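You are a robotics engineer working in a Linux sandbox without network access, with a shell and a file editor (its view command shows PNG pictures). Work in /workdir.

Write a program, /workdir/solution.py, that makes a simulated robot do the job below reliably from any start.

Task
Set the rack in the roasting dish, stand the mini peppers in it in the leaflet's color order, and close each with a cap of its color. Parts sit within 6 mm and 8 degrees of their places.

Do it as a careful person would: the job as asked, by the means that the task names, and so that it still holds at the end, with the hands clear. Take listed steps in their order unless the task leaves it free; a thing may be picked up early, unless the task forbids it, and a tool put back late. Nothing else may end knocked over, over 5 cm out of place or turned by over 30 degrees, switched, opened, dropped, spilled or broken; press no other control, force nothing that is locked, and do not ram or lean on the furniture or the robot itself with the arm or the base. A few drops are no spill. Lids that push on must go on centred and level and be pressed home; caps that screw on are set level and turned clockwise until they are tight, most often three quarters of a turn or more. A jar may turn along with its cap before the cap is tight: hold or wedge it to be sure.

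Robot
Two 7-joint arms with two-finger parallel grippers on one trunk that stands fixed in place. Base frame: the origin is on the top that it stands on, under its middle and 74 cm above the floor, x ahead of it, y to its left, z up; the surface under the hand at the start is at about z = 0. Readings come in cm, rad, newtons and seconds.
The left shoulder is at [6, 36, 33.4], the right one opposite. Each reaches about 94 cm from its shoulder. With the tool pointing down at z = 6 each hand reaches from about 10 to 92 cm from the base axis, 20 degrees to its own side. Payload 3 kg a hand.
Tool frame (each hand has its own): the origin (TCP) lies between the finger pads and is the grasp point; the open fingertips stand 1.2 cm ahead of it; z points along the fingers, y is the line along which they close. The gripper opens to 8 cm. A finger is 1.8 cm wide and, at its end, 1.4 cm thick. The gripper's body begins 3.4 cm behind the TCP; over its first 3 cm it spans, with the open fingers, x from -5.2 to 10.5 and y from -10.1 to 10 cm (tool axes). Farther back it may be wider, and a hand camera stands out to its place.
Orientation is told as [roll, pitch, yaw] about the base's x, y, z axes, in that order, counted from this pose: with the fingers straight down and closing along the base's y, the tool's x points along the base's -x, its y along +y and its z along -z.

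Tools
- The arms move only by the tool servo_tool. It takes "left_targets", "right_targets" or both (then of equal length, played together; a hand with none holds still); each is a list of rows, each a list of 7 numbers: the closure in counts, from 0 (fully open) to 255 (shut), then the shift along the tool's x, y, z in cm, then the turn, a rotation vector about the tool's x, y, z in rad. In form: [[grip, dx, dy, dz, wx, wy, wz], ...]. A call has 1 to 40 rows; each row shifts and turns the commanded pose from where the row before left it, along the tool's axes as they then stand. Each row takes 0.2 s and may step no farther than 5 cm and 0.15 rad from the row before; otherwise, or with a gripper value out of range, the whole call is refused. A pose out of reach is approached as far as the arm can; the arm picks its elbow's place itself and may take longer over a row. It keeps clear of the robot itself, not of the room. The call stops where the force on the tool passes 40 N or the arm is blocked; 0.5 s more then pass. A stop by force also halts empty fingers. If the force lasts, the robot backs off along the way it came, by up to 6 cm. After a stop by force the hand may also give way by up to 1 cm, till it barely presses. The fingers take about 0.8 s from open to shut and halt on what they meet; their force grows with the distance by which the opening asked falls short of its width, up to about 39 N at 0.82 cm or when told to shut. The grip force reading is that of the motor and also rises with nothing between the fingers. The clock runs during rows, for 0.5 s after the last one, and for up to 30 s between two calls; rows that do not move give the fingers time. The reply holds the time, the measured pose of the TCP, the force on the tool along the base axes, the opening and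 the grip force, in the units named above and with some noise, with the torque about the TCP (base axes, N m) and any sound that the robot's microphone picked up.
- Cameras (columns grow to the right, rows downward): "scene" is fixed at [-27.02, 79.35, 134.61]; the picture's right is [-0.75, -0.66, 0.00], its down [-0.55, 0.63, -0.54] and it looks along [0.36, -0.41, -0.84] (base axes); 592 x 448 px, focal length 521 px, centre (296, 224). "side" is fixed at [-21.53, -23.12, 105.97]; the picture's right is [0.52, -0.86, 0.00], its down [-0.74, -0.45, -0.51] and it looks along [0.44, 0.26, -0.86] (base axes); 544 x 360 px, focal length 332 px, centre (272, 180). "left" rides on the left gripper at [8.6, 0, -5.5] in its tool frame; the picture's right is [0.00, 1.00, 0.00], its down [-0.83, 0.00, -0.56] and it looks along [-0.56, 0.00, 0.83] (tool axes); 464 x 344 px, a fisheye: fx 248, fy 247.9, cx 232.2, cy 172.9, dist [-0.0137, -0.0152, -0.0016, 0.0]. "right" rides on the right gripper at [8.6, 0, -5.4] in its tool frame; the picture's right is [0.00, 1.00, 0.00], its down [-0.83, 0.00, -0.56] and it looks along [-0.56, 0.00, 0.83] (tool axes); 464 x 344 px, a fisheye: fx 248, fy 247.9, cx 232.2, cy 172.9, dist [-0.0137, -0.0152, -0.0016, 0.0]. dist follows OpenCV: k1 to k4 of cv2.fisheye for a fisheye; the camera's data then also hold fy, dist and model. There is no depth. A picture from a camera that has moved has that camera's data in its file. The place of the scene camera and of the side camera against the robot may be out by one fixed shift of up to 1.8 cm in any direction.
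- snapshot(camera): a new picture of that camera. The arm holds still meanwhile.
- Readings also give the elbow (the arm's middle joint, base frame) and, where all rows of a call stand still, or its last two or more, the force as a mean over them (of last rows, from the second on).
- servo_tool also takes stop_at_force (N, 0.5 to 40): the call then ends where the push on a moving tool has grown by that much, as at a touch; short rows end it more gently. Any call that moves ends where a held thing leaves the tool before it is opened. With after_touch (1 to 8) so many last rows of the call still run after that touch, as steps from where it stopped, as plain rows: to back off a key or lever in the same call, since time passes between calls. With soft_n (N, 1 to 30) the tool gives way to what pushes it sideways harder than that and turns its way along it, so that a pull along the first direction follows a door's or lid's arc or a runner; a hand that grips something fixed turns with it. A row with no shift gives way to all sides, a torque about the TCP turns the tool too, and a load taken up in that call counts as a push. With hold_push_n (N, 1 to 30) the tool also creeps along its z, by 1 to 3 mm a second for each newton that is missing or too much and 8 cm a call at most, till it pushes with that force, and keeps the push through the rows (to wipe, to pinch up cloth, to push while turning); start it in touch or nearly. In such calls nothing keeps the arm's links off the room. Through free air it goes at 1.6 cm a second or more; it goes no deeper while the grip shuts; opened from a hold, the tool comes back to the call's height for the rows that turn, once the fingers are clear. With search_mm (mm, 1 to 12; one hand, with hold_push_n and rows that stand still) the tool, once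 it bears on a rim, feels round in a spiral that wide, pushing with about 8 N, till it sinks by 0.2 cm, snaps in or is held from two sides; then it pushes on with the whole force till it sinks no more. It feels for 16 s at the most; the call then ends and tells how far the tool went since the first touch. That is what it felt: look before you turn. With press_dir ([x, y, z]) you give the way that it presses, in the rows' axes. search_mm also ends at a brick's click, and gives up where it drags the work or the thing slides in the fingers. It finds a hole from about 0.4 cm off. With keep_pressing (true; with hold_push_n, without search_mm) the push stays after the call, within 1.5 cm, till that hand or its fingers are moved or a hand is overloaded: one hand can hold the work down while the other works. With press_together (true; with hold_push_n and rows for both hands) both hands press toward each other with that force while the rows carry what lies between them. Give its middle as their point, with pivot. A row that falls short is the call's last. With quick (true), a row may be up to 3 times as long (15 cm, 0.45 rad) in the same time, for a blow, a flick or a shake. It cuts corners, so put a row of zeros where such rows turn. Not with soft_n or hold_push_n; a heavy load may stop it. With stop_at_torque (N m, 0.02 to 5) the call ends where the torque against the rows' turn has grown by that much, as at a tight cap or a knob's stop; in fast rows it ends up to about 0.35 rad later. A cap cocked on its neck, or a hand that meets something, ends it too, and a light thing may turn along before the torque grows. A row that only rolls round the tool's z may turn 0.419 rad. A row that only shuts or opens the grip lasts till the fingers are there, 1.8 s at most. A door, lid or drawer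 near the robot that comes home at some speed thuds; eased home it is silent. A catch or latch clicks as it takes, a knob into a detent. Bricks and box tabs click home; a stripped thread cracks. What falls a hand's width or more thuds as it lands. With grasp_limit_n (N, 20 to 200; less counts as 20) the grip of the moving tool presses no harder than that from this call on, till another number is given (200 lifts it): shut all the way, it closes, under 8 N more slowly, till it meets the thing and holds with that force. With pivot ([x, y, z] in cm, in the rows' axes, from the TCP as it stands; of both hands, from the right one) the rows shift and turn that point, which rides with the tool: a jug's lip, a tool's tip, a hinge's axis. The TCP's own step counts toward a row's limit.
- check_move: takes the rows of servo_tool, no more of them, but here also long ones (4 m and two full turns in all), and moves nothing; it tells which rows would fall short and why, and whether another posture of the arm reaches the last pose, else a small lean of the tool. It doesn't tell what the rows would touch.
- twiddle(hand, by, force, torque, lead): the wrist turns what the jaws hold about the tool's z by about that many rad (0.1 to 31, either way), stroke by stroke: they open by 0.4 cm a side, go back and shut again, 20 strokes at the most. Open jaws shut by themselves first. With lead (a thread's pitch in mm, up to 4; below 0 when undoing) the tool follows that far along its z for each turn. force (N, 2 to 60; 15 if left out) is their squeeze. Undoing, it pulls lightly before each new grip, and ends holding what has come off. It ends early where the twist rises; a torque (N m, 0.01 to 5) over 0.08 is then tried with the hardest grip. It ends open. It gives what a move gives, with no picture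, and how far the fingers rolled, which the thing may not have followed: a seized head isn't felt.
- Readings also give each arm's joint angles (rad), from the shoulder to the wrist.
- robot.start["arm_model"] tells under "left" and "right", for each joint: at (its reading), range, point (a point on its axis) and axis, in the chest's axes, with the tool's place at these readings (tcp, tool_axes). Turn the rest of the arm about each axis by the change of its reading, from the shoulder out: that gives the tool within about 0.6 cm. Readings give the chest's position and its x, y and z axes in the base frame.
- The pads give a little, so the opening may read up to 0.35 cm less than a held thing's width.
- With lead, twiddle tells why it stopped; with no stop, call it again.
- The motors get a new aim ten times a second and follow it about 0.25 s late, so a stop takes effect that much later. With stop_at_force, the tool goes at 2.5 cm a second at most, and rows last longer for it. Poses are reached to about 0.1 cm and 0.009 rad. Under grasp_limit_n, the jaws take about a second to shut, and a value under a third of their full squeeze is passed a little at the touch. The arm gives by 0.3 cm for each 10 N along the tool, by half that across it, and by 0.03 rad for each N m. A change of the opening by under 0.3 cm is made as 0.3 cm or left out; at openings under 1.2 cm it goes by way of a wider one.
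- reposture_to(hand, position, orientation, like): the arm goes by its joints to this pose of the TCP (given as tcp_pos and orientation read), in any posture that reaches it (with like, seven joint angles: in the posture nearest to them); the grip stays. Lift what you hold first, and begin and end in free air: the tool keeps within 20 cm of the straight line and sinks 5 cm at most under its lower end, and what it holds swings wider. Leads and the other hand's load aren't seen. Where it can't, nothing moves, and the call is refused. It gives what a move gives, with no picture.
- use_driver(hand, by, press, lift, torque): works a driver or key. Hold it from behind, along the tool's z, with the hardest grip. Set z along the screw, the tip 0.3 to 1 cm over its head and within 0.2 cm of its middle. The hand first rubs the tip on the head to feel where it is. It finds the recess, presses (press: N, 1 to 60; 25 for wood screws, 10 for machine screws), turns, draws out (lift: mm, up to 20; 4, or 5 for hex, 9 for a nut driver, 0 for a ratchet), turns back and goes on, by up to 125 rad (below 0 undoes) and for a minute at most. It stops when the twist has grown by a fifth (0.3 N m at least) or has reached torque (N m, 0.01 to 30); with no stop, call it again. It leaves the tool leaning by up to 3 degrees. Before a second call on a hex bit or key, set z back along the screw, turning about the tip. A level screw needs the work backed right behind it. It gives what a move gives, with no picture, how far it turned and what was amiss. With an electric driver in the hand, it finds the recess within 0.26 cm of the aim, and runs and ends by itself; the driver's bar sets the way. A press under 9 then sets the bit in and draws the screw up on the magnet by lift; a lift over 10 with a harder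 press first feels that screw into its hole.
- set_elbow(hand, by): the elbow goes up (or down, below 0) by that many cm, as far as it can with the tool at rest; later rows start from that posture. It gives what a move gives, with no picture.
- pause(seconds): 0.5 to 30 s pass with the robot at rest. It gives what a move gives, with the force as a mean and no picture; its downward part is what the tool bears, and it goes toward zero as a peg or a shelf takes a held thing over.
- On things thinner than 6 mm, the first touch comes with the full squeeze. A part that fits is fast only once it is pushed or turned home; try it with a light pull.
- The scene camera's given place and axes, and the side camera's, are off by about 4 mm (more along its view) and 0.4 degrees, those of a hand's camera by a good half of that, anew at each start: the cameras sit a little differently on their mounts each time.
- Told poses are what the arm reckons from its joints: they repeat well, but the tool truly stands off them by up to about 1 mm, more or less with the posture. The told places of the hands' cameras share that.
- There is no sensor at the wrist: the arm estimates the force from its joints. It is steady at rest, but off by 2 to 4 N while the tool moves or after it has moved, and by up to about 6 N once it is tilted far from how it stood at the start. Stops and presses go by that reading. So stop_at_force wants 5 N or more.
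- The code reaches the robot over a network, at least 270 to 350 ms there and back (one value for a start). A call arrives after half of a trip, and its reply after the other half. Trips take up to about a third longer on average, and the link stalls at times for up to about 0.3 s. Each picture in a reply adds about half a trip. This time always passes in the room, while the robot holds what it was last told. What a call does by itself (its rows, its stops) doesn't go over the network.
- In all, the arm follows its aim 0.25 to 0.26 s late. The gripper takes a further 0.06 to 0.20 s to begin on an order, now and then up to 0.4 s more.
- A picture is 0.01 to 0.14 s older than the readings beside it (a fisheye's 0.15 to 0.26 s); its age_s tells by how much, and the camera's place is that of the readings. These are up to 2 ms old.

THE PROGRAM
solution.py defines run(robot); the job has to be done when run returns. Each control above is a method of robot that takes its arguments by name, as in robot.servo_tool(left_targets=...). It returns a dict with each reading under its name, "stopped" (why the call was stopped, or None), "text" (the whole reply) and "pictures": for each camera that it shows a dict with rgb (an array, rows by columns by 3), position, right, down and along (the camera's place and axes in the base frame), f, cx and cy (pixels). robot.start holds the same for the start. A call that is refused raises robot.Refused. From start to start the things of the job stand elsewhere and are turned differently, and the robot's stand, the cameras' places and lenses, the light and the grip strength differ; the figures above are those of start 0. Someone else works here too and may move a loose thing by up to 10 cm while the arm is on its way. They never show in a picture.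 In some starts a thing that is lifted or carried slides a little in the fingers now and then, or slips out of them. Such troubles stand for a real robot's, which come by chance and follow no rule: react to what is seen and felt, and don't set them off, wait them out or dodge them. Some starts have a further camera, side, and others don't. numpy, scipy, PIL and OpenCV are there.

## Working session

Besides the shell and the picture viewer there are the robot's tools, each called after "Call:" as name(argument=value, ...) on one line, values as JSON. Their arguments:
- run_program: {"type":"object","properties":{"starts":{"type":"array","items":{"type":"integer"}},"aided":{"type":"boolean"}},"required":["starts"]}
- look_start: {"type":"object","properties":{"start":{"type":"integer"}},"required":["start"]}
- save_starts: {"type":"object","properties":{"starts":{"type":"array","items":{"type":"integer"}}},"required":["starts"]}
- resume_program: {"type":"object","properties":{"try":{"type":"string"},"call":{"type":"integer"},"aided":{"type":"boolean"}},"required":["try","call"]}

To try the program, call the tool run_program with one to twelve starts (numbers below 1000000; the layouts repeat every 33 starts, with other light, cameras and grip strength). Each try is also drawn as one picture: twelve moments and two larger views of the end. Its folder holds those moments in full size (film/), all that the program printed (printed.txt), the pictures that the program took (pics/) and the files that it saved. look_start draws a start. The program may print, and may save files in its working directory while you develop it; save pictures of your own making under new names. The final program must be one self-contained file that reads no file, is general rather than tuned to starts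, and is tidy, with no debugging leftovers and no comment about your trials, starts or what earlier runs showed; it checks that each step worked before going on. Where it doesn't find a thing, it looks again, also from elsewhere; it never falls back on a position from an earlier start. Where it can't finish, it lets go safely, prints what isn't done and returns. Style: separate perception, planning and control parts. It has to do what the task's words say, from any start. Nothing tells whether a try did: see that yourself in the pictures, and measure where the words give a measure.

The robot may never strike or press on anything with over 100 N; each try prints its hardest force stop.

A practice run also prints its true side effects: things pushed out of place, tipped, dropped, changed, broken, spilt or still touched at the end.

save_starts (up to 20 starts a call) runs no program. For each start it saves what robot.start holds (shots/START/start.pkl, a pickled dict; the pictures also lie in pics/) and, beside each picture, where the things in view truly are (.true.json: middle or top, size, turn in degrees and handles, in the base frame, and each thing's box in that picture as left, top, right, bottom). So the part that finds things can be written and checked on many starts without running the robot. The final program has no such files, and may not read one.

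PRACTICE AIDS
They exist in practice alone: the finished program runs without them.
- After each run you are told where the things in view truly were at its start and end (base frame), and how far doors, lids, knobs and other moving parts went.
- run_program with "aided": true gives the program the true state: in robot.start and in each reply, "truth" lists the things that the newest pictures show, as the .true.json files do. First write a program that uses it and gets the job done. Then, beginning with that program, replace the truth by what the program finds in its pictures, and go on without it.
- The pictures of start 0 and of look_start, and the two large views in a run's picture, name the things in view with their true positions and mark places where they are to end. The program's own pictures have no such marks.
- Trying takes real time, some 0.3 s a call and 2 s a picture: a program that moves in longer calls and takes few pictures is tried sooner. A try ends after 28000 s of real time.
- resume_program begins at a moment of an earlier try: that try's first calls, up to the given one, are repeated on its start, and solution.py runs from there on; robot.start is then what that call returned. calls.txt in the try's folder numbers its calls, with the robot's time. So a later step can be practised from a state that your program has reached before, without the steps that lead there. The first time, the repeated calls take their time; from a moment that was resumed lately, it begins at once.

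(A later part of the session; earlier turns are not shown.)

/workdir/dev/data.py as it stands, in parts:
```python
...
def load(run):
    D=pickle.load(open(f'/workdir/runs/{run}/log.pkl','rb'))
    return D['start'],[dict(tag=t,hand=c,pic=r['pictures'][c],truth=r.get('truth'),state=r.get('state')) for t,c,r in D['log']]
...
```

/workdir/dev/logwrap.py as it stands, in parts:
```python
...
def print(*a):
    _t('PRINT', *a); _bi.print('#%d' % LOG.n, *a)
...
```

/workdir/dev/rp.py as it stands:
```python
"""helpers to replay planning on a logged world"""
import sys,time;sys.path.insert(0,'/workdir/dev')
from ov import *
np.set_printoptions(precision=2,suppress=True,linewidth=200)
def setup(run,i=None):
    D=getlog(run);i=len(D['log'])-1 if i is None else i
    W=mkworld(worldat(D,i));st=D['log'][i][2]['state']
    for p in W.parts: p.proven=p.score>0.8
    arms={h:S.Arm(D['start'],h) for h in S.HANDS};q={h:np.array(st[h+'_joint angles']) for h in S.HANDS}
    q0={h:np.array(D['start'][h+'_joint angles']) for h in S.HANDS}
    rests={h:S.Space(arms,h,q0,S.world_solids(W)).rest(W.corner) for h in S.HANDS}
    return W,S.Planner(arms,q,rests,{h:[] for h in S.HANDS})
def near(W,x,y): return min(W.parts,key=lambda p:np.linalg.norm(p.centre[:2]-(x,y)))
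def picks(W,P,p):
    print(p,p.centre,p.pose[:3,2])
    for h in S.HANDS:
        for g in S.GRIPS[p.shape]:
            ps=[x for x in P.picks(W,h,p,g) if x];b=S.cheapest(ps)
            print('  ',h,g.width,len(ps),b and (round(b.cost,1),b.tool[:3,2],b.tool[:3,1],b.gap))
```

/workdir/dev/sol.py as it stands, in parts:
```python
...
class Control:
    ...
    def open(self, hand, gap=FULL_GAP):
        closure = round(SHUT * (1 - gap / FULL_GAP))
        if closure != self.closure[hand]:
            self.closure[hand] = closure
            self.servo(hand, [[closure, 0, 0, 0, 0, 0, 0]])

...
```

```bash
cd /workdir/dev && export OMP_NUM_THREADS=1 && cat > q.py <<'EOF'
from rp import *
import glob,pickle,os
out={}
for f in sorted(glob.glob('/workdir/runs/*/log.pkl')):
    run=f.split('/')[-2]
    if int(run[:3])<12: continue
    D=pickle.load(open(f,'rb'))
    if 'worlds' not in D or not D['worlds']: continue
    d=D['worlds'][min(D['worlds'])]
    n=int(run.split('start')[1])
    # keep the survey pictures for offline tests
    out[run]=dict(start={k:v for k,v in D['start'].items() if k!='pictures'},log=D['log'][:4],world=d)
    print(run[:3],n,'L%d'%(n%33),np.round(d['corner'],1),np.round(d['leaflet'][:2,3],1),len(d['boards']),end=' | ')
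pickle.dump(out,open('/tmp/surveys.pkl','wb'))
EOF
python3 q.py | fold -w 220; python3 ov.py 027_start35 3 1 0 1 2
```

```text
013 0 L0 [ 73.2 -58.8] [44.2  7.9] 2 | 013 1 L1 [ 73.5 -58.6] [49.2 13.6] 2 | 014 17 L17 [ 67.9 -57.8] [44.3 14.7] 2 | 014 28 L28 [ 68.  -52.9] [40.3 21.9] 2 | 014 4 L4 [ 72.9 -53.5] [45.7 15.5] 2 | 014 6 L6 [ 72.6 -58.4
] [46.3 15.2] 2 | 015 17 L17 [ 67.8 -57.8] [44.3 14.7] 2 | 015 19 L19 [ 73.2 -68.2] [47.   2.1] 2 | 015 28 L28 [ 67.9 -53. ] [40.3 21.9] 2 | 015 4 L4 [ 72.9 -53.6] [45.6 15.5] 2 | 016 10 L10 [ 72.8 -58.1] [44.5 15.7] 2 |
 016 17 L17 [ 67.9 -57.8] [44.3 14.7] 2 | 016 2 L2 [ 72.6 -52.8] [46.  16.1] 2 | 016 3 L3 [ 73.6 -58.3] [49.9 14.1] 2 | 016 7 L7 [ 72.7 -52.5] [45.5 14.7] 2 | 016 9 L9 [ 73.1 -58.5] [48.3 11. ] 2 | 017 11 L11 [ 72.8 -57.
2] [49.4 19.3] 2 | 017 12 L12 [ 72.7 -57.8] [48.7 13.1] 2 | 017 13 L13 [ 68.2 -52.9] [43.2 22.6] 2 | 017 5 L5 [ 67.4 -52.9] [40.8 15.7] 2 | 017 7 L7 [ 72.6 -52.5] [45.5 14.7] 2 | 017 8 L8 [ 72.6 -58.3] [49.1 12.8] 2 | 01
8 14 L14 [ 72.6 -57.5] [48.3 16.3] 2 | 018 15 L15 [ 72.9 -58.1] [48.8 17.7] 2 | 018 16 L16 [ 67.8 -54.1] [41.3  9.7] 2 | 018 18 L18 [ 73.3 -58.1] [48.1  9.6] 2 | 018 20 L20 [ 67.6 -53. ] [43.6 17.1] 2 | 018 21 L21 [ 73.1
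 -58.4] [46.   7.8] 2 | 018 22 L22 [ 72.9 -57.8] [49.  14.7] 2 | 018 23 L23 [ 73.1 -58.2] [48.1 14.5] 2 | 019 24 L24 [ 73.5 -58.5] [43.  14.2] 2 | 019 25 L25 [ 73.3 -63.4] [44.4  9.1] 2 | 019 26 L26 [ 68.4 -52.9] [42.5 1
2.7] 2 | 019 27 L27 [ 72.9 -57.6] [50. 16.] 2 | 019 29 L29 [ 73.1 -58.7] [47.  16.7] 2 | 019 30 L30 [ 73.3 -58.1] [46.3 17.1] 2 | 019 31 L31 [ 72.9 -57.8] [49.2 16. ] 2 | 019 32 L32 [ 72.5 -58.3] [47.5 17.3] 2 | 020 27 L
27 [ 72.9 -57.6] [50. 16.] 2 | 020 3 L3 [ 73.7 -58.1] [49.9 14.1] 2 | 020 32 L32 [ 72.3 -58.3] [47.5 17.3] 2 | 021 27 L27 [ 72.9 -57.6] [50.  16.1] 2 | 021 3 L3 [ 73.7 -58.1] [49.9 14.1] 2 | 021 32 L32 [ 72.3 -58.4] [47.
5 17.2] 2 | 022 3 L3 [ 73.6 -58.2] [49.9 14.1] 2 | 022 32 L32 [ 72.3 -58.4] [47.5 17.2] 2 | 023 34 L1 [ 72.7 -58.4] [49.  13.6] 2 | 023 41 L8 [ 73.4 -58.2] [49.3 13.2] 2 | 023 47 L14 [ 73.6 -58.2] [48.4 16.1] 2 | 024 36 
L3 [ 72.9 -57.7] [49.5 14.3] 2 | 024 45 L12 [ 72.7 -57.6] [48.2 12.8] 2 | 024 60 L27 [ 73. -58.] [49.6 16. ] 2 | 025 70 L4 [ 73.6 -53.8] [45.6 15.3] 2 | 025 73 L7 [ 73.1 -53.1] [45.8 14.7] 2 | 025 76 L10 [ 73.2 -58. ] [4
4.4 16.5] 2 | 025 82 L16 [ 67.9 -53.1] [41.3  9.7] 2 | 025 83 L17 [ 68.  -57.8] [44.6 14.4] 2 | 025 85 L19 [ 73.5 -67.9] [47.   2.2] 2 | 025 86 L20 [ 68.1 -53.8] [43.2 17.1] 2 | 025 93 L27 [ 73.5 -58.2] [49.8 16.1] 2 | 0
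25 94 L28 [ 67.4 -53.2] [39.9 22.4] 2 | 025 97 L31 [ 73.  -58.2] [49.5 15.8] 2 | 026 116 L17 [ 67.9 -58. ] [44.3 14.8] 2 | 026 149 L17 [ 68.2 -58.2] [44.7 14.7] 2 | 026 83 L17 [ 68.  -57.8] [44.6 14.5] 2 | 027 35 L2 [ 55
.7 -54. ] [46.2 16.1] 2 | 027 39 L6 [ 73.4 -58. ] [46.5 15.1] 2 | 
```

View /workdir/view/a.png

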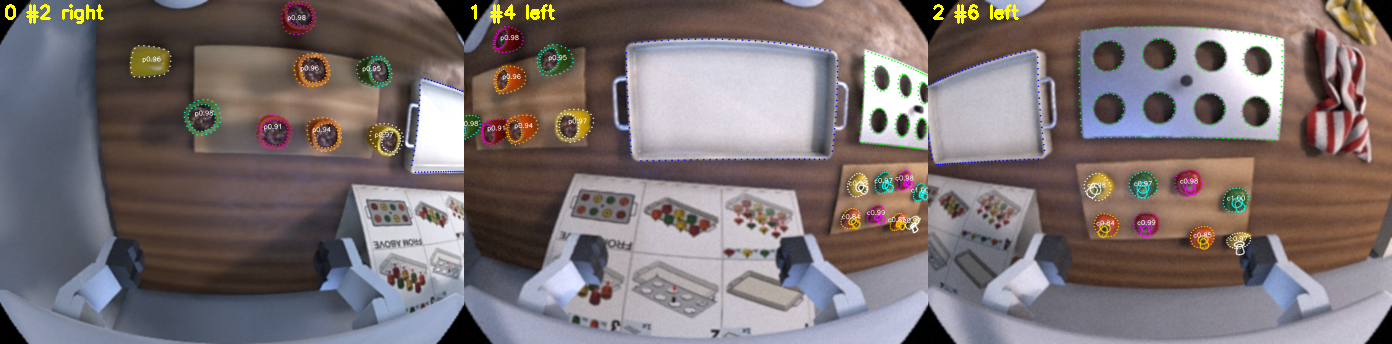

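```bash
cd /workdir; cat src/35_eyes*; ls src dev
```

```text
# ----------------------------------------------------------------------------------------------
# Perception: keeping the world up to date
# ----------------------------------------------------------------------------------------------

FAIR_SUPPORT, GOOD_SUPPORT = 0.4, 0.5
STAYS_PUT = springs((0.2, 0.2, 1e-3), (1e-4, 1e-4, 0.015))
ANYHOW = springs((5.0, 5.0, 2.0), (0.15, 0.15, 0.3))


def table_spots(yaws):
    return grid(np.arange(10, 72, 2), np.arange(-64, 92, 2), np.radians(yaws))


def find_furnishings(world, views):
    """Look for whichever of rack, dish, boards, leaflet and walls is still unknown."""
    def find(outline, spots, taken=()):
        T, share = locate(outline, views, spots, [T for T in taken if T is not None])
        return T if share > FAIR_SUPPORT else None

    any_way = table_spots(np.arange(-180, 0, 7.5))
    if world.rack is None:
        world.rack = find(RACK_EDGES, any_way)
    if world.dish is None:
        world.dish = find(DISH_EDGES, any_way, [world.rack])
    for half, outline in zip(BOARD_HALVES, BOARD_EDGES):
        if half not in dict(world.boards):
            board = find(outline, any_way, [world.rack, world.dish, *dict(world.boards).values()])
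            world.boards += [] if board is None else [(half, board)]
    corner = find(WALL_EDGES, grid(np.arange(56, 100, 2), np.arange(-90, -40, 2), [0]))
    if corner is not None:
        world.corner = corner[:2, 3]
    if world.leaflet is None:
        spots = table_spots(np.arange(-45, 46, 7.5))
        world.leaflet = find(SHEET_EDGES, spots[(spots[:, 0] > 26) & (spots[:, 0] < world.corner[0] - 10)])


def sighting(outline, view, T, enough):
    """The pose as a new picture sharpens it, and whether the picture confirms it (None: can't tell)."""
    distance = np.linalg.norm(T[:3, 3] - view.eye)
    if distance > 48.0 or tally(outline, [view], T)[1] < 25:
        return T, None
    sharper = refine_outline(outline, [view], T, STAYS_PUT, (0.6, 0.4, 0.3))
    hits, in_sight = tally(outline, [view], sharper, clarity=0.5)
    if hits < enough * in_sight:
        return T, False if distance < 40.0 else None
    return sharper if distance < 40.0 else T, True


def update_furnishings(world, view):
    """Sharpen dish and rack by a picture, or doubt them. Gives whether it shows the dish unmoved."""
    mark(view, view.crowded, world, world.parts)
    seated, verdicts = world.rack_seated(), {}
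    if world.rack is not None:
        rack, verdicts["rack"] = sighting(RACK_EDGES_IN_DISH if seated else RACK_EDGES_ANYWHERE, view, world.rack, 0.8)
        if seated:
            world.dish = rack @ np.linalg.inv(world.rack) @ world.dish
        world.rack = rack
    world.dish, verdicts["dish"] = sighting(DISH_EDGES, view, world.dish, 0.55)
    if seated and verdicts["rack"]:
        return True
    world.doubts |= {name for name, verdict in verdicts.items() if verdict is False}
    return bool(verdicts["dish"])


def spots_round(T):
    shifts = np.arange(-12, 13, 1.5)
    return grid(shifts, shifts, np.radians(np.arange(-30, 31, 6))) + (*T[:2, 3], yaw_of(T))


def shift_between(T, other):
    """About how far the ends of a long thing lie apart at two poses."""
    return np.linalg.norm(difference(T, other) * (1, 1, 1, 15, 15, 15))


def find_dish_again(world, view):
    """Find the dish near its last place; what is in it has gone along. Gives whether it had stayed."""
    view.crowded[:] = 0
    stayed = refine_outline(DISH_EDGES, [view], world.dish, STAYS_PUT, (0.6, 0.4, 0.3))
    dish, _ = locate(DISH_EDGES, [view], spots_round(world.dish))
    dish = best_lengthwise([view], stayed if dish is None else dish)
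    if dish_merit([view], dish) < dish_merit([view], stayed) + 0.15:
        dish = stayed
    if support(DISH_EDGES, [view], dish) < FAIR_SUPPORT:
        return False
    moved, move = shift_between(dish, world.dish) > 0.6, dish @ np.linalg.inv(world.dish)
    if moved:
        world.rack = move @ world.rack if world.rack_seated() else world.rack
        for part in filter(world.in_dish, world.parts):
            part.pose, part.views = move @ part.pose, []
    world.dish = dish
    return not moved


def find_rack_again(world, view):
    """Find the rack near its last place, be it on something. Gives whether it had stayed."""
    if any(map(world.in_a_hole, world.parts)):
        return find_dish_again(world, view)
    x, y, yaw = *world.rack[:2, 3], yaw_of(world.rack)
    starts = [world.rack, locate(RACK_EDGES, [view], spots_round(world.rack))[0], raised(world.dish, DISH_FLOOR)]
    starts += [flat_pose(x + dx, y + dy, yaw, z) for dx, dy, z in grid((-2, 0, 2), (-2, 0, 2), (0.5, 3.0))]
    fits = [refine_outline(RACK_EDGES_ANYWHERE, [view], T, ANYHOW, (1.5, 1.5, 1.0, 0.7, 0.5, 0.3))
            for T in starts if T is not None]
    rack = max(fits, key=partial(support, RACK_EDGES_ANYWHERE, [view]))
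    if support(RACK_EDGES_ANYWHERE, [view], rack) < GOOD_SUPPORT:
        return False
    if tilt_of(rack) < 0.03 and rack[2, 3] < 0.9:
        level = DISH_FLOOR * within(world.dish, (2.0, 2.0), rack[:3, 3])
        rack = refine_outline(RACK_EDGES_ANYWHERE, [view], flat_pose(*rack[:2, 3], yaw_of(rack), level))
    moved, world.rack = shift_between(rack, world.rack) > 0.8, rack
    return not moved


def find_in_hand(world, view, part):
    """A carried part as the picture of the hand that holds it shows it; it may have slid or swung."""
    if part.shape is RACK:
        stiffness = springs((0.4, 0.4, 0.4), (0.05, 0.05, 0.1))

        def fit(start):
            T = refine_outline(RACK_EDGES_ANYWHERE, [view], start, stiffness, (1.0, 0.7, 0.5, 0.3, 0.2, 0.2))
            return replace(part, pose=T, score=support(RACK_EDGES_ANYWHERE, [view], T))

        return best_after_slides(fit, view.tool, part.pose, (0, 0.6), (0, -0.12, 0.12), enough=0.8)

    stiffness = springs((0.3, 0.1, 0.3), (0.1, 0.25, 0.1), view.tool[:3, :3])
    spin = np.r_[0, 0, 0, part.pose[:3, 2]]
    stiffness -= 0.98 * np.outer(stiffness @ spin, stiffness @ spin) / (spin @ stiffness @ spin)
    backdrop = Backdrop(replace(world, rack=None), view, part, world.parts)

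    def fit(start):
        reaches = (0.8, 0.6, 0.4, 0.3, 0.2, 0.2)
        return fit_part(replace(part, pose=start), [backdrop], reaches, lambda _: start, stiffness)

    drops = (0, 0.7, 1.4, 2.1) if part.shape is PEPPER else (0, 0.5)
    seen = best_after_slides(fit, view.tool, part.pose, drops, (0, -0.3, 0.3), enough=0.9)
    seen.add_tint(backdrop.tint(seen) * (seen.score > FAIR_MATCH))
    return seen


def best_after_slides(fit, tool, T, drops, swings, enough):
    """The fit from a held pose or, if clearly better, from where a slide in the fingers would leave it."""
    best = None
    for swing, drop in grid(swings, drops):
        seen = fit(raised(tool @ pose(rotation=turn((0, 1, 0), swing)) @ np.linalg.inv(tool) @ T, -drop))
        if best is None or seen.score > best.score + 0.05:
            best = seen
        if best.score > enough:
            break
    return best


def clings(world, view, part):
    """Whether a part that was let go is still where the hand held it, on one finger or the other."""
    backdrop = Backdrop(replace(world, rack=None), view, part, [])
    return part.shape is not RACK and any(
        backdrop.match(replace(part, pose=pose(side * view.tool[:3, 1]) @ part.pose)) > 0.6 for side in (-0.6, 0, 0.6))


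def mark_carried(view, part):
    """Rule the carried part out of a picture, so that it isn't taken for something on the table."""
    points = grid(*[(-half - 0.3, half + 0.3) for half in RACK_HALF], (0, RACK_TOP))
    if part.shape is RACK:
        points = apply(part.pose, np.linspace(points[:, None], points[None], 9).reshape(-1, 3))
    else:
        points = part.centre + 1.15 * (body_points(part) - part.centre)
    if view.faces(part.centre):
        view.fill(view.carried, points, 1)


dev:
base.py
build.py
bump.py
cam.py
caps.py
cock.py
cock2.py
colstat.py
data.py
drag.py
e1.py
e2.py
e3.py
e4.py
e5.py
e6.py
e7.py
e8.py
ed.py
evalone.py
evalparts.py
fitrule.py
fitshape.py
hits.sh
judge.py
kin.py
labels.py
lint.py
logwrap.py
maps.py
mlp.py
mont.py
mounts.pkl
ov.py
parts.pkl
q.py
rp.py
scatter.py
showlog.py
sol.py
summ.py
t1.py
t2.py
tr.sh
wire.py
worlds.pkl
x.py

src:
00_head.py
10_model.py
20_view.py
25_things.py
30_parts.py
35_eyes.py
40_arm.py
45_solids.py
50_plan.py
60_transfer.py
70_control.py
80_job.py
```

```bash
cd /workdir; cat src/25_things*
```

```text
# ----------------------------------------------------------------------------------------------
# Perception: dish, rack, boards, leaflet and walls
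# ----------------------------------------------------------------------------------------------

ON_TABLE = springs((30, 30, 1e-3), (1e-4, 1e-4, 1.0))


@dataclass(frozen=True, eq=False)
class Outline:
    """Edges of a rigid thing. Each row has a point, the way along the edge and the way out."""
    edges: np.ndarray
    signal: str             # the map that is higher inside the edges, if any
    walled: bool = False    # whether walls go down from the edges and blur those that face the camera

    def at(self, T):
        """The edges' points and the ways along and out of them, for any array of poses."""
        along, out = (self.edges[:, column] @ np.swapaxes(T[..., :3, :3], -1, -2) for column in (1, 2))
        return apply(T, self.edges[:, 0]), along, out


def side(start, end, out, spacing=1.0):
    start, end = np.array(start, float), np.array(end, float)
    points = np.linspace(start, end, int(np.linalg.norm(end - start) / spacing) + 1)
    return np.stack(np.broadcast_arrays(points, unit(end - start), np.array(out, float)), 1)


def rectangle(half, z, corner=1.0):
    x, y = half
    return np.concatenate([edge for s in (1, -1) for edge in (
        side((corner - x, s * y, z), (x - corner, s * y, z), (0, s, 0)),
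        side((s * x, corner - y, z), (s * x, y - corner, z), (s, 0, 0)))])


def hole_edges():
    ring = circle(16)
    return np.concatenate([np.stack([(x, y, RACK_TOP) + HOLE_RADIUS * ring, np.cross(UP, ring), -ring], 1)
                           for x, y in HOLES])


def on_sheet(across, up):
    """Leaflet-frame points of the sheet, so far to the left of its middle and up from its foot."""
    return np.stack(np.broadcast_arrays(up * np.sin(SHEET_LEAN), across, up * np.cos(SHEET_LEAN)), -1)


def sheet_edges():
    half = SHEET_WIDTH / 2
    return np.concatenate([side(on_sheet(1 - half, 0), on_sheet(half - 1, 0), -on_sheet(0, 1))]
                          + [side(on_sheet(s * half, 1), on_sheet(s * half, 16), (0, s, 0)) for s in (1, -1)])


DISH_EDGES = Outline(rectangle(DISH_HALF, DISH_RIM, 1.5), "pale", walled=True)
DISH_ENDS = Outline(np.concatenate([side((x, 0.6 * y, DISH_RIM), (x, y, DISH_RIM), (np.sign(x), 0, 0), spacing=0.25)
                                    for x, y in grid((-DISH_HALF[0], DISH_HALF[0]), (-8.0, 8.0))]), "pale")
RACK_EDGES = Outline(np.concatenate([rectangle(RACK_HALF, RACK_TOP), hole_edges()]), "pale")
RACK_EDGES_ANYWHERE, RACK_EDGES_IN_DISH = Outline(RACK_EDGES.edges, None), Outline(hole_edges(), None)
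BOARD_EDGES = [Outline(rectangle(half, BOARD_TOP), "light", walled=True) for half in BOARD_HALVES]
SHEET_EDGES = Outline(sheet_edges(), "pale")
WALL_EDGES = Outline(np.concatenate([side((0, 2, 0), (0, 45, 0), (1, 0, 0)),
                                     side((-2, 0, 0), (-45, 0, 0), (0, -1, 0))]), "warm")


def outline_edges(outline, view, T, reach, covered):
    points, along, out = outline.at(T)
    sight = unit(points - view.eye)
    normals = unit(np.cross(along, sight))
    normals *= np.sign(dot(normals, out))[:, None]
    pixels = view.project(points[:, None] + normals[:, None] * np.array([-1, 0, 1])[:, None] * (reach + 0.2))
    free = ~lookup(covered, pixels, outside=1).any(-1) & (sight[:, 2] < -0.45) & ~view.screened(points)
    if outline.walled:
        free &= dot(out, sight) * points[:, 2] > -0.15
    if free.sum() < 8:
        return None

    def contrast(spots):
        change = np.linalg.norm([falls(channel, spots) for channel in view.rgb], axis=0)
        level = lookup(view.rgb[1], spots).mean(-1, keepdims=True) + 10
        if outline.signal is None:
            return change / level
        return change / level * ramp(gaussian_filter1d(falls(view.maps[outline.signal], spots), 3.0), -0.02, 0.06)

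    return find_edges(view, points[free], normals[free], reach, contrast)


def cover(view):
    """Where the gripper or something colourful hides what lies behind."""
    return view.blind | view.carried | view.crowded | (view.colours[DULL] < 0.5)


def gather_outline(outline, views, T, reach):
    found = [outline_edges(outline, view, T, reach, cover(view)) for view in views]
    return [edges for edges in found if edges is not None]


def refine_outline(outline, views, T, stiffness=ON_TABLE, reaches=(1.5, 1.0, 0.6, 0.4, 0.3)):
    return fit_pose(T, partial(gather_outline, outline, views), lambda _: T, stiffness, reaches)


def tally(outline, views, T, clarity=0.0):
    """At how many of the outline's points the pictures have an edge, and how many are in sight."""
    found = gather_outline(outline, views, T, 0.6)
    return (sum(np.sum((np.abs(edges.offsets) < 0.3) & (edges.clarity > clarity)) for edges in found),
            sum(len(edges.points) for edges in found))


def support(outline, views, T):
    hits, in_sight = tally(outline, views, T)
    return hits / (in_sight + 15)


def contrasts(outline, view, spots, margin):
    """For each spot (x, y, yaw): the mean contrast across the outline's edges, at most 1."""
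    coarse = replace(outline, edges=outline.edges[::3])
    signal = np.where(cover(view), np.nan, cv2.GaussianBlur(view.maps[outline.signal], (0, 0), 1.5))
    scores = []
    for chunk in np.array_split(spots, len(spots) // 2000 + 1):
        points, _, out = coarse.at(flat_pose(*chunk.T))
        inside, outside = (lookup(signal, view.project(points + way * margin * out), np.nan) for way in (-1, 1))
        scores.append(np.mean(np.nan_to_num(np.clip((inside - outside) / 0.4, -1, 1)), -1))
    return np.concatenate(scores)


def locate(outline, views, spots, taken=()):
    """The best pose on the table among and between the spots, clear of the poses taken; and its support."""
    for T in taken:
        spots = spots[np.linalg.norm(spots[:, :2] - T[:2, 3], axis=1) > 14.0]
    between = grid(np.arange(-1.5, 1.6, 0.75), np.arange(-1.5, 1.6, 0.75), np.radians(np.arange(-5, 5.1, 2.5)))
    found = []
    for view in views:
        middles = apply(flat_pose(*spots.T), [outline.edges[:, 0].mean(0)])[:, 0]
        near = spots[np.linalg.norm(view.project(middles) - view.centre, axis=1) < 0.7 * view.focal[0]]
        for spot in near[np.argsort(-contrasts(outline, view, near, 1.6))[:6]] if len(near) else ():
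            spot = spot + between[np.argmax(contrasts(outline, view, spot + between, 0.7))]
            found.append(refine_outline(outline, views, flat_pose(*spot)))
    if not found:
        return None, 0.0
    spots = np.array([(*T[:2, 3], yaw_of(T)) for T in found])
    shares = np.array([support(outline, views, T) for T in found])
    best = np.argmax(shares + np.mean([contrasts(outline, view, spots, 0.7) for view in views], 0))
    return found[best], shares[best]


def dish_merit(views, dish):
    """The support of a pose of the dish, plus the contrast at its ends beside the handles."""
    spot = np.array([(*dish[:2, 3], yaw_of(dish))])
    return support(DISH_EDGES, views, dish) + np.mean([contrasts(DISH_ENDS, view, spot, 0.7) for view in views])


def best_lengthwise(views, dish):
    """The dish here or a handle's length along, as a handle and the floor's edge look much like its ends."""
    shifted = [refine_outline(DISH_EDGES, views, dish @ pose((shift, 0, 0)), reaches=(1.0, 0.6, 0.4, 0.3))
               for shift in (-2.6, 2.6)]
    return max([dish, *shifted], key=partial(dish_merit, views))


def read_order(view, leaflet):
    """The colour of each hole in the leaflet's drawing from above, or None if it isn't clear."""
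    middles = grid(np.arange(-17, 17, 0.2), np.arange(2, 22, 0.2))
    dots = HOLES * PLAN_SCALE * (-1, 1)
    gaps = np.vstack([dots + (1.2, 0), dots - (1.2, 0), dots * (1, 0)])
    ring = 0.4 * circle(8)[:, :2]

    def pixels(spots):
        return view.project(on_sheet(spots[..., 0], spots[..., 1]) @ leaflet[:3, :3].T + leaflet[:3, 3])

    vivid = (1 - view.colours[DULL]) * (1 - view.blind)
    in_dots = lookup(vivid, pixels(middles[:, None, None] + dots[:, None] + ring)).mean(-1)
    score = (in_dots.mean(1) + in_dots.min(1)) / 2 - lookup(vivid, pixels(middles[:, None] + gaps)).mean(1)
    if score.max() < 0.5:
        return None
    middle = middles[score > score.max() - 0.05].mean(0)
    u, v = (lookup(channel, pixels(middle + dots[:, None] + ring), order=1).mean(-1) for channel in view.chroma)
    by_hue = np.argsort(np.arctan2(v, u))
    if np.diff(np.arctan2(v, u)[by_hue])[1::2].min() < 0.1:
        return None
    return [COLOURS[rank // 2] for rank in np.argsort(by_hue)]


def calibrate(views, things):
    """Find how one camera sits on its mount, from views of things with (outline, pose) on the table."""
    poses, mount = [T for _, T in things], np.eye(4)
    stiffness = block_diag(springs((0.3, 0.3, 0.3), (0.005, 0.005, 0.005)), *[ON_TABLE] * len(things))
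    for reach in (1.0, 0.7, 0.5, 0.4, 0.3, 0.3):
        rows, found = [], []
        for slot, ((outline, _), T) in enumerate(zip(things, poses), 1):
            for edges in gather_outline(outline, views, T, reach):
                block = np.zeros((len(edges.points), len(things) + 1, 6))
                block[:, 0] = -edges.levers(edges.view.eye) @ np.kron(np.eye(2), edges.view.told[:3, :3])
                block[:, slot] = edges.levers(T[:3, 3])
                rows.append(block.reshape(len(block), -1))
                found.append(edges)
        pull = np.r_[difference(np.eye(4), mount), np.zeros(6 * len(things))]
        step = least_squares(np.vstack(rows), np.concatenate([e.offsets for e in found]),
                             np.concatenate([e.weights for e in found]), stiffness, pull, reach).reshape(-1, 6)
        mount, poses = nudged(mount, step[0]), [nudged(T, change) for T, change in zip(poses, step[1:])]
        for view in views:
            view.frame = view.told @ mount
    return mount, poses
```

```bash
cd /workdir; cat src/80_job.py
```

```text
# ----------------------------------------------------------------------------------------------
# The job
# ----------------------------------------------------------------------------------------------

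OVERVIEWS = ((36, -28), (38, 18), (38, 62))
SEARCH_SPOTS = ((22, -8), (24, -40), (52, -38), (50, -10), (20, 20), (24, 60), (54, 56), (46, 76), (40, 36))
TOUCH, STRIDE, PATIENCE = 8.0, 1.3, 12
SQUEEZE = {RACK: 40, PEPPER: 20, CAP: 20}


@dataclass
class Load:
    """A part in a hand, with its pose in the tool's frame."""
    pick: Stop
    part: Part
    in_tool: np.ndarray
    width: float

    @property
    def hand(self):
        return self.pick.hand


class Job:
    """Looks, plans and moves in turn, always going on from what the pictures last showed."""

    def __init__(self, robot):
        self.control, self.world = Control(robot), World()
        self.arms = self.control.arms
        self.mounts = {hand: np.eye(4) for hand in HANDS}
        self.shunned = {hand: [] for hand in HANDS}     # postures from which something failed
        self.rests, self.recent, self.load = {}, [], None
        self.last_spot, self.unfound = None, 0          # of the part in work; parts that a search missed
        self.approved = False                           # by a last look at the filled dish
        self.rng = np.random.default_rng(0)

    # Moving about ------------------------------------------------------------------------------

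    def holds(self, hand):
        return self.load is not None and self.load.hand == hand

    def holds_rack(self):
        return self.load is not None and self.load.part.shape is RACK

    def carried(self):
        return replace(self.load.part, pose=self.control.tool(self.load.hand) @ self.load.in_tool)

    def space(self, hand):
        solids = world_solids(self.world)
        if self.load and not self.holds(hand):
            solids += part_solids(self.carried())
        return Space(self.arms, hand, self.control.postures(), solids)

    def spheres(self, hand):
        spheres = hand_balls(self.control.gap(hand))
        if self.holds(hand):
            return np.vstack([spheres, placed(self.load.in_tool, part_balls(self.load.part.shape))])
        return spheres

    def planner(self):
        return Planner(self.arms, self.control.postures(), self.rests, self.shunned)

    def go(self, hand, goal):
        """Take the arm to a posture along a free path."""
        barred = []
        level = 0.35 if self.holds(hand) and self.holds_rack() else None
        for _ in range(5):
            space = self.space(hand)
            if travel(space.q, goal) < 0.05:
                return
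            path = space.route(goal, self.spheres(hand), self.rng, barred, level)
            if path is None:
                break
            for q in path:
                if not self.stride_to(hand, q):
                    barred.append((self.control.postures()[hand], q))
                    break
            if space.arm.akin(self.control.postures()[hand], goal):
                return
        self.shunned[hand].append(goal)
        raise NoWay(f"the {hand} arm found no free way")

    def stride_to(self, hand, goal):
        """Go straight to a posture, in strides too short for the robot to pick a way of its own."""
        start = self.control.postures()[hand]
        for q in np.linspace(start, goal, 2 + int(np.abs(goal - start).max() / STRIDE))[1:]:
            before = self.control.postures()[hand]
            if not self.control.repose(hand, q):
                return False
            self.check_move(hand, before)
            if not self.arms[hand].akin(self.control.postures()[hand], q):
                return False
        return True

    def make_room_for(self, hand):
        other = other_hand(hand)
        if other in self.rests and not self.holds(other):
            self.go(other, self.rests[other])

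    def slide(self, hand, goal):
        before = self.control.postures()[hand]
        self.control.slide(hand, goal)
        self.check_move(hand, before)

    def lift(self, stop):
        self.slide(stop.hand, raised(self.control.tool(stop.hand), stop.rise))

    def check_move(self, hand, before):
        """After a bump, go back to where the move began and keep away from there."""
        bumped, arm = self.control.bumped(), self.arms[hand]
        if bumped:
            arm.bumps.append(arm.link_balls(self.control.postures()[hand])[0])
            self.control.repose(hand, before)
        self.check_load()
        if bumped:
            raise NoWay(f"the {hand} arm met something")

    def check_load(self):
        if self.load is None:
            return
        if not self.control.lost_hold() and self.control.gap(self.load.hand) > 0.5 * self.load.width:
            return
        hand, part = self.load.hand, self.carried()
        self.load, self.recent, self.last_spot = None, [], part.centre[:2]
        self.control.open(hand)
        if part.shape is RACK:
            self.world.rack = flat_pose(*part.centre[:2], yaw_of(part.pose))
            self.world.doubts |= {"dish", "rack"}
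        raise StepFailed(f"the {part} slipped out of the fingers")

    # Looking -----------------------------------------------------------------------------------

    def picture(self, hand):
        """A picture from where the hand is; it also shows how the hand holds its load."""
        control, load = self.control, self.load
        screens = screen_solids(self.arms, hand, control.postures())
        if self.world.leaflet is not None:
            screens += leaflet_solids(self.world.leaflet)
        view = View(control.picture(hand), hand, control.tool(hand), control.gap(hand), self.mounts[hand], screens)
        if self.holds(hand):
            seen = find_in_hand(self.world, view, self.carried())
            load.part = seen
            if seen.score > 0.5:
                load.in_tool = np.linalg.inv(view.tool) @ seen.pose
        if load:
            mark_carried(view, self.carried())
        return view

    def take_in(self, view, dish_confirmed=True):
        update_parts(self.world, view, self.recent, dish_confirmed)
        self.recent = self.recent[-3:] + [view]

    def look(self, hand):
        self.study(self.picture(hand))

    def study(self, view):
        """Update the world by a new picture, and clear up any doubt that it raises."""
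        dish_confirmed = update_furnishings(self.world, view)
        if not self.world.doubts:
            self.take_in(view, dish_confirmed)
        self.clear_up()

    def clear_up(self):
        """Find the dish and the rack anew, from above, if they may have been moved."""
        world = self.world
        if world.doubts and self.holds_rack():
            self.go(self.load.hand, self.load.pick.hover)
        for name in sorted(world.doubts):
            find_again = find_dish_again if name == "dish" else find_rack_again
            for heading, distance in ((0.0, 34), (0.7, 34), (-0.7, 42), (0.0, 34)):
                hand = self.aim(getattr(world, name)[:3, 3], distance, slant=0.2, heading=heading)
                view = hand and self.picture(hand)
                if view and find_again(world, view):
                    self.take_in(view)
                    break
                self.recent = []
            world.doubts.remove(name)

    def lookers(self, point):
        """The hands that could look at a point, the handiest first."""
        if self.load:
            return [other_hand(self.load.hand) if self.holds_rack() else self.load.hand]
        return sorted(HANDS, key=lambda hand: abs(np.linalg.norm(self.arms[hand].shoulder[:2] - point[:2]) - 30))

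    def aim(self, target, distance, hands=None, **options):
        """Bring a hand's camera to bear on a point. Gives that hand, or None."""
        target = np.array(target, float)
        for hand in hands or self.lookers(target):
            self.make_room_for(hand)
            for q in self.space(hand).lookouts(target, distance, self.spheres(hand), **options):
                with suppress(NoWay):
                    self.go(hand, q)
                    return hand
        return None

    def look_at(self, target, distance, **options):
        hand = self.aim(target, distance, **options)
        if hand:
            self.look(hand)

    # Getting to know the table -----------------------------------------------------------------

    def survey(self):
        views = self.find_furnishings()
        self.rests = {hand: self.space(hand).rest(self.world.corner) for hand in HANDS}
        self.read_leaflet()
        for hand in self.lookers(self.world.rack[:3, 3])[::-1]:
            views += self.calibrate(hand)
        for view in views:
            view.frame = view.told @ self.mounts[view.hand]
            view.screens += leaflet_solids(self.world.leaflet)
            self.take_in(view)
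        for _, board in self.world.boards:
            for heading in (-0.7, 0.7):
                self.look_at(board[:3, 3], 32, slant=0.35, heading=heading)

    def find_furnishings(self):
        world, views = self.world, []
        for count, spot in enumerate(OVERVIEWS + SEARCH_SPOTS, 1):
            hand = self.aim((*spot, 0), 42, ["left" if spot[1] > 0 else "right"], slant=0.2, heading=0.0)
            views += [self.picture(hand)] if hand else []
            if count >= len(OVERVIEWS):
                find_furnishings(world, views)
                found = all(T is not None for T in (world.rack, world.dish, world.leaflet))
                if found and (len(world.boards) == len(BOARD_HALVES) or count > 6):
                    return views
        raise StepFailed("the dish, the rack or the leaflet is not to be seen")

    def calibrate(self, hand):
        """Find how the hand's camera sits, from pictures of the dish with the hand turned."""
        for _ in range(3):
            views = [self.picture(hand) for heading in (-1.4, 0.0, 1.4)
                     if self.aim(self.world.dish[:3, 3], 30, [hand], slant=0.1, heading=heading)]
            if len(views) < 2:
                break
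            find_dish_again(self.world, views[1])
            mount, (dish,) = calibrate(views, [(DISH_EDGES, best_lengthwise(views, self.world.dish))])
            if min(support(DISH_EDGES, [view], dish) for view in views) > GOOD_SUPPORT:
                self.mounts[hand], self.world.dish = mount, dish
                return views
        return []

    def read_leaflet(self):
        for across, distance in ((-12, 24), (-12, 18), (0, 32), (10, 24)):
            hand = self.aim(apply(self.world.leaflet, [on_sheet(across, 7.0)])[0], distance, HANDS[::-1],
                            slant=0.6, heading=yaw_of(self.world.leaflet))
            self.world.order = hand and read_order(self.picture(hand), self.world.leaflet)
            if self.world.order:
                return
        raise StepFailed("the leaflet's colour order can't be read")

    def search(self, shape):
        """Look round the table, first where the last part was, until every open hole has its part."""
        heading = self.rng.uniform(-0.8, 0.8)
        spots = sorted((self.world.dish[:2, 3], *OVERVIEWS, *SEARCH_SPOTS),
                       key=lambda spot: np.linalg.norm(spot - self.last_spot))
        for spot in (self.last_spot, *spots):
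            self.look_at((*spot, 0), 34, slant=0.15, heading=heading)
            for part in list(self.world.parts):
                if not part.proven and np.linalg.norm(part.centre[:2] - spot) < 25.0 and self.world.missing(shape):
                    self.make_sure_of(part)
            self.unfound = self.world.missing(shape)
            if not self.unfound:
                return

    def is_fresh(self, part):
        return part in self.world.parts and any(view in part.views for view in self.recent[-3:])

    def look_closely_at(self, part):
        self.look_at(part.centre, 22, slant=0.45, away_from=part.views[-1].eye if part.views else None)

    def make_sure_of(self, part):
        """Look at a part from close by and from another side, unless it has just been seen well."""
        if part in self.world.parts and not (self.is_fresh(part) and len(part.views) > 1 and part.score > GOOD_MATCH):
            self.look_closely_at(part)

    # Carrying ----------------------------------------------------------------------------------

    def is_above(self, stop):
        return self.arms[stop.hand].akin(self.control.postures()[stop.hand], stop.hover, HOVER_PLAY)

    def hover_over(self, stop):
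        self.make_room_for(stop.hand)
        self.go(stop.hand, stop.hover)
        if not self.load:
            self.control.open(stop.hand, stop.gap)
        self.look(stop.hand)

    def line_up(self, transfer, goals):
        """Go over the part and look, until the hand is above the grip that is planned for what it saw."""
        part = transfer.part
        for attempt in range(4):
            self.hover_over(transfer.pick)
            if part.shape is RACK:
                part = self.world.rack_part()
            elif attempt == 0:
                self.make_sure_of(part)
            if part.shape is not RACK and not self.is_fresh(part):
                raise StepFailed(f"the {part} is not where it was")
            pick, transfer = transfer.pick, self.planner().transfer(self.world, part, goals(part), [transfer.pick.hand])
            if transfer is None:
                self.shunned[pick.hand].append(pick.hover)
                raise StepFailed(f"the {part} can't be taken as it lies")
            if self.is_above(transfer.pick):
                return transfer
        raise StepFailed(f"no steady way to take the {part} was found")

    def take(self, transfer):
        pick, part, control = transfer.pick, transfer.part, self.control
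        hand = pick.hand
        control.open(hand, pick.gap)
        self.slide(hand, raised(pick.tool, min(pick.rise, HOVER - 3)))
        if control.lower(hand, pick.tool, TOUCH) > 0.35:
            self.back_off(transfer, f"a finger touched something on its way to the {part}")
        gap = control.close(hand, SQUEEZE[part.shape])
        in_tool = pick.skew @ np.linalg.inv(control.tool(hand)) @ part.pose
        endwise = in_tool[1, 2]     # if so, one pad sinks into the pepper's mouth
        if not -0.7 - 0.7 * abs(endwise) < gap - transfer.width < 0.3:
            self.back_off(transfer, f"the fingers closed to {gap:.1f} cm on the {part}")
        sunk = (transfer.width - gap) * endwise
        in_tool[1, 3] += sunk / 2 - apply(in_tool, [part.shape.middle * UP])[0, 1]
        self.load, self.recent = Load(pick, part, in_tool, gap + 2 * abs(sunk)), []
        self.world = self.world.without(part)
        self.lift(pick)

    def back_off(self, transfer, reason):
        pick = transfer.pick
        self.control.open(pick.hand, pick.gap)
        self.lift(pick)
        self.shunned[pick.hand].append(pick.hover)
        self.recent = []
        if transfer.part.shape is RACK:
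            self.world.doubts.add("rack")
        self.look(pick.hand)
        raise StepFailed(reason)

    def plan_place(self, goals):
        load = self.load
        return self.planner().place(self.world, load.hand, load.part, np.linalg.inv(load.in_tool), load.width, goals)

    def put(self, goals):
        """Carry the load over one of its goals(part), look, set it down and let go."""
        hand, control, looked = self.load.hand, self.control, False
        for _ in range(8):
            place = self.plan_place(goals(self.load.part))
            if place is None:
                break
            if not (looked and self.is_above(place)):
                with suppress(NoWay):
                    self.hover_over(place)
                    if self.holds_rack():
                        self.look_at(self.world.dish[:3, 3], 34, slant=0.8)
                    looked = True
                continue
            end = raised(place.tool, 0.3 if on_a_pepper(self.load.part.shape, place.part_pose) else -0.05)
            self.slide(hand, raised(end, HOVER - 2))
            short = control.lower(hand, end, TOUCH)
            self.check_load()
            if short < 0.4:
                return self.release(place)
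            self.slide(hand, raised(place.tool, HOVER))
            self.shunned[hand].append(place.hover)
            if self.holds_rack():
                self.world.doubts.add("dish")
            looked = False
        raise StepFailed(f"the {self.load.part} could not be set down there")

    def release(self, stop):
        """Let go, draw up and see that the part has stayed behind."""
        load, part = self.load, replace(self.carried(), views=[], score=GOOD_MATCH, proven=True)
        self.control.open(load.hand, stop.gap)
        self.load, self.recent, self.last_spot = None, [], part.centre[:2]
        if part.shape is RACK:
            level = DISH_FLOOR * within(self.world.dish, (2.0, 2.0), part.centre)
            self.world.rack = flat_pose(*part.pose[:2, 3], yaw_of(part.pose), level)
        else:
            pepper = self.world.pepper_under(part)
            part.pose = atop(pepper) if pepper else part.pose
            self.world.parts.append(part)
        self.lift(stop)
        view = self.picture(load.hand)
        if clings(self.world, view, replace(part, pose=view.tool @ load.in_tool)):
            self.control.close(load.hand, SQUEEZE[part.shape])
            self.load, self.world = load, self.world.without(part)
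            raise StepFailed(f"the {part} clung to a finger")
        self.study(view)

    def put_aside(self):
        """Set the load down on a free spot, or else back where it came from."""
        part = self.carried()
        for upright in () if part.shape is RACK else (True, False):
            for goals in set_down_poses(self.world, part, self.arms, part.centre, upright):
                if self.plan_place(goals):
                    return self.put(lambda _: goals)
        hand, pick = self.load.hand, self.load.pick
        self.make_room_for(hand)
        self.go(hand, pick.hover)
        self.control.lower(hand, pick.tool, TOUCH)
        return self.release(pick)

    # The steps ---------------------------------------------------------------------------------

    def carry_out(self, move):
        def goals(part):
            poses = move.goals(self.world, part)
            if poses is None:
                raise StepFailed(f"the {part} need not go there after all")
            return poses

        self.last_spot = move.transfer.part.centre[:2]
        self.take(self.line_up(move.transfer, goals))
        if self.holds_rack():
            self.look(self.load.hand)
        self.put(goals)

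    def step(self):
        self.clear_up()
        shape = self.world.next_shape()
        if self.load:
            return self.put_aside()
        if not self.world.undone():
            return self.inspect()
        if shape is not RACK and (self.world.missing(shape) > self.unfound or not self.world.loose(shape)):
            self.search(shape)
        move = self.planner().next_move(self.world)
        if move is None:
            for part in self.world.loose(shape):
                self.look_closely_at(part)
            raise StepFailed(f"no {shape.name} can be brought to its place")
        return self.carry_out(move)

    def inspect(self):
        """Check the filled dish from low down, where a cocked cap shows best, and from above."""
        views = []
        for slant, heading in ((1.0, -0.6), (1.0, 0.6), (0.3, 0.0)):
            hand = self.aim(self.world.dish[:3, 3] + 5 * UP, 25, slant=slant, heading=heading)
            views += [self.picture(hand)] if hand else []
        if views:
            self.study(views[-1])
            check_caps(self.world, views)
        self.approved = not self.world.undone()

    def work(self):
        self.survey()
        fewest, idle, told = len(self.world.undone()), 0, None
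        while not self.approved and idle < PATIENCE:
            try:
                self.step()
            except StepFailed as reason:
                if str(reason) != told:
                    told = str(reason)
                    print(f"Trying again: {told}.")
            left = len(self.world.undone())
            fewest, idle = (left, 0) if left < fewest else (fewest, idle + 1)

    def stand_back(self):
        """Put down what is still held, and draw both arms clear."""
        for _ in range(3):
            with suppress(StepFailed):
                if self.load:
                    self.put_aside()
                for hand in self.rests:
                    self.go(hand, self.rests[hand])
                return


def run(robot):
    job = Job(robot)
    try:
        job.work()
    except StepFailed as reason:
        print(f"Giving up: {reason}.")
    job.stand_back()
    undone = job.world.undone()
    print(f"Not in place: {', '.join(undone)}." if undone else "The job is done.")
```

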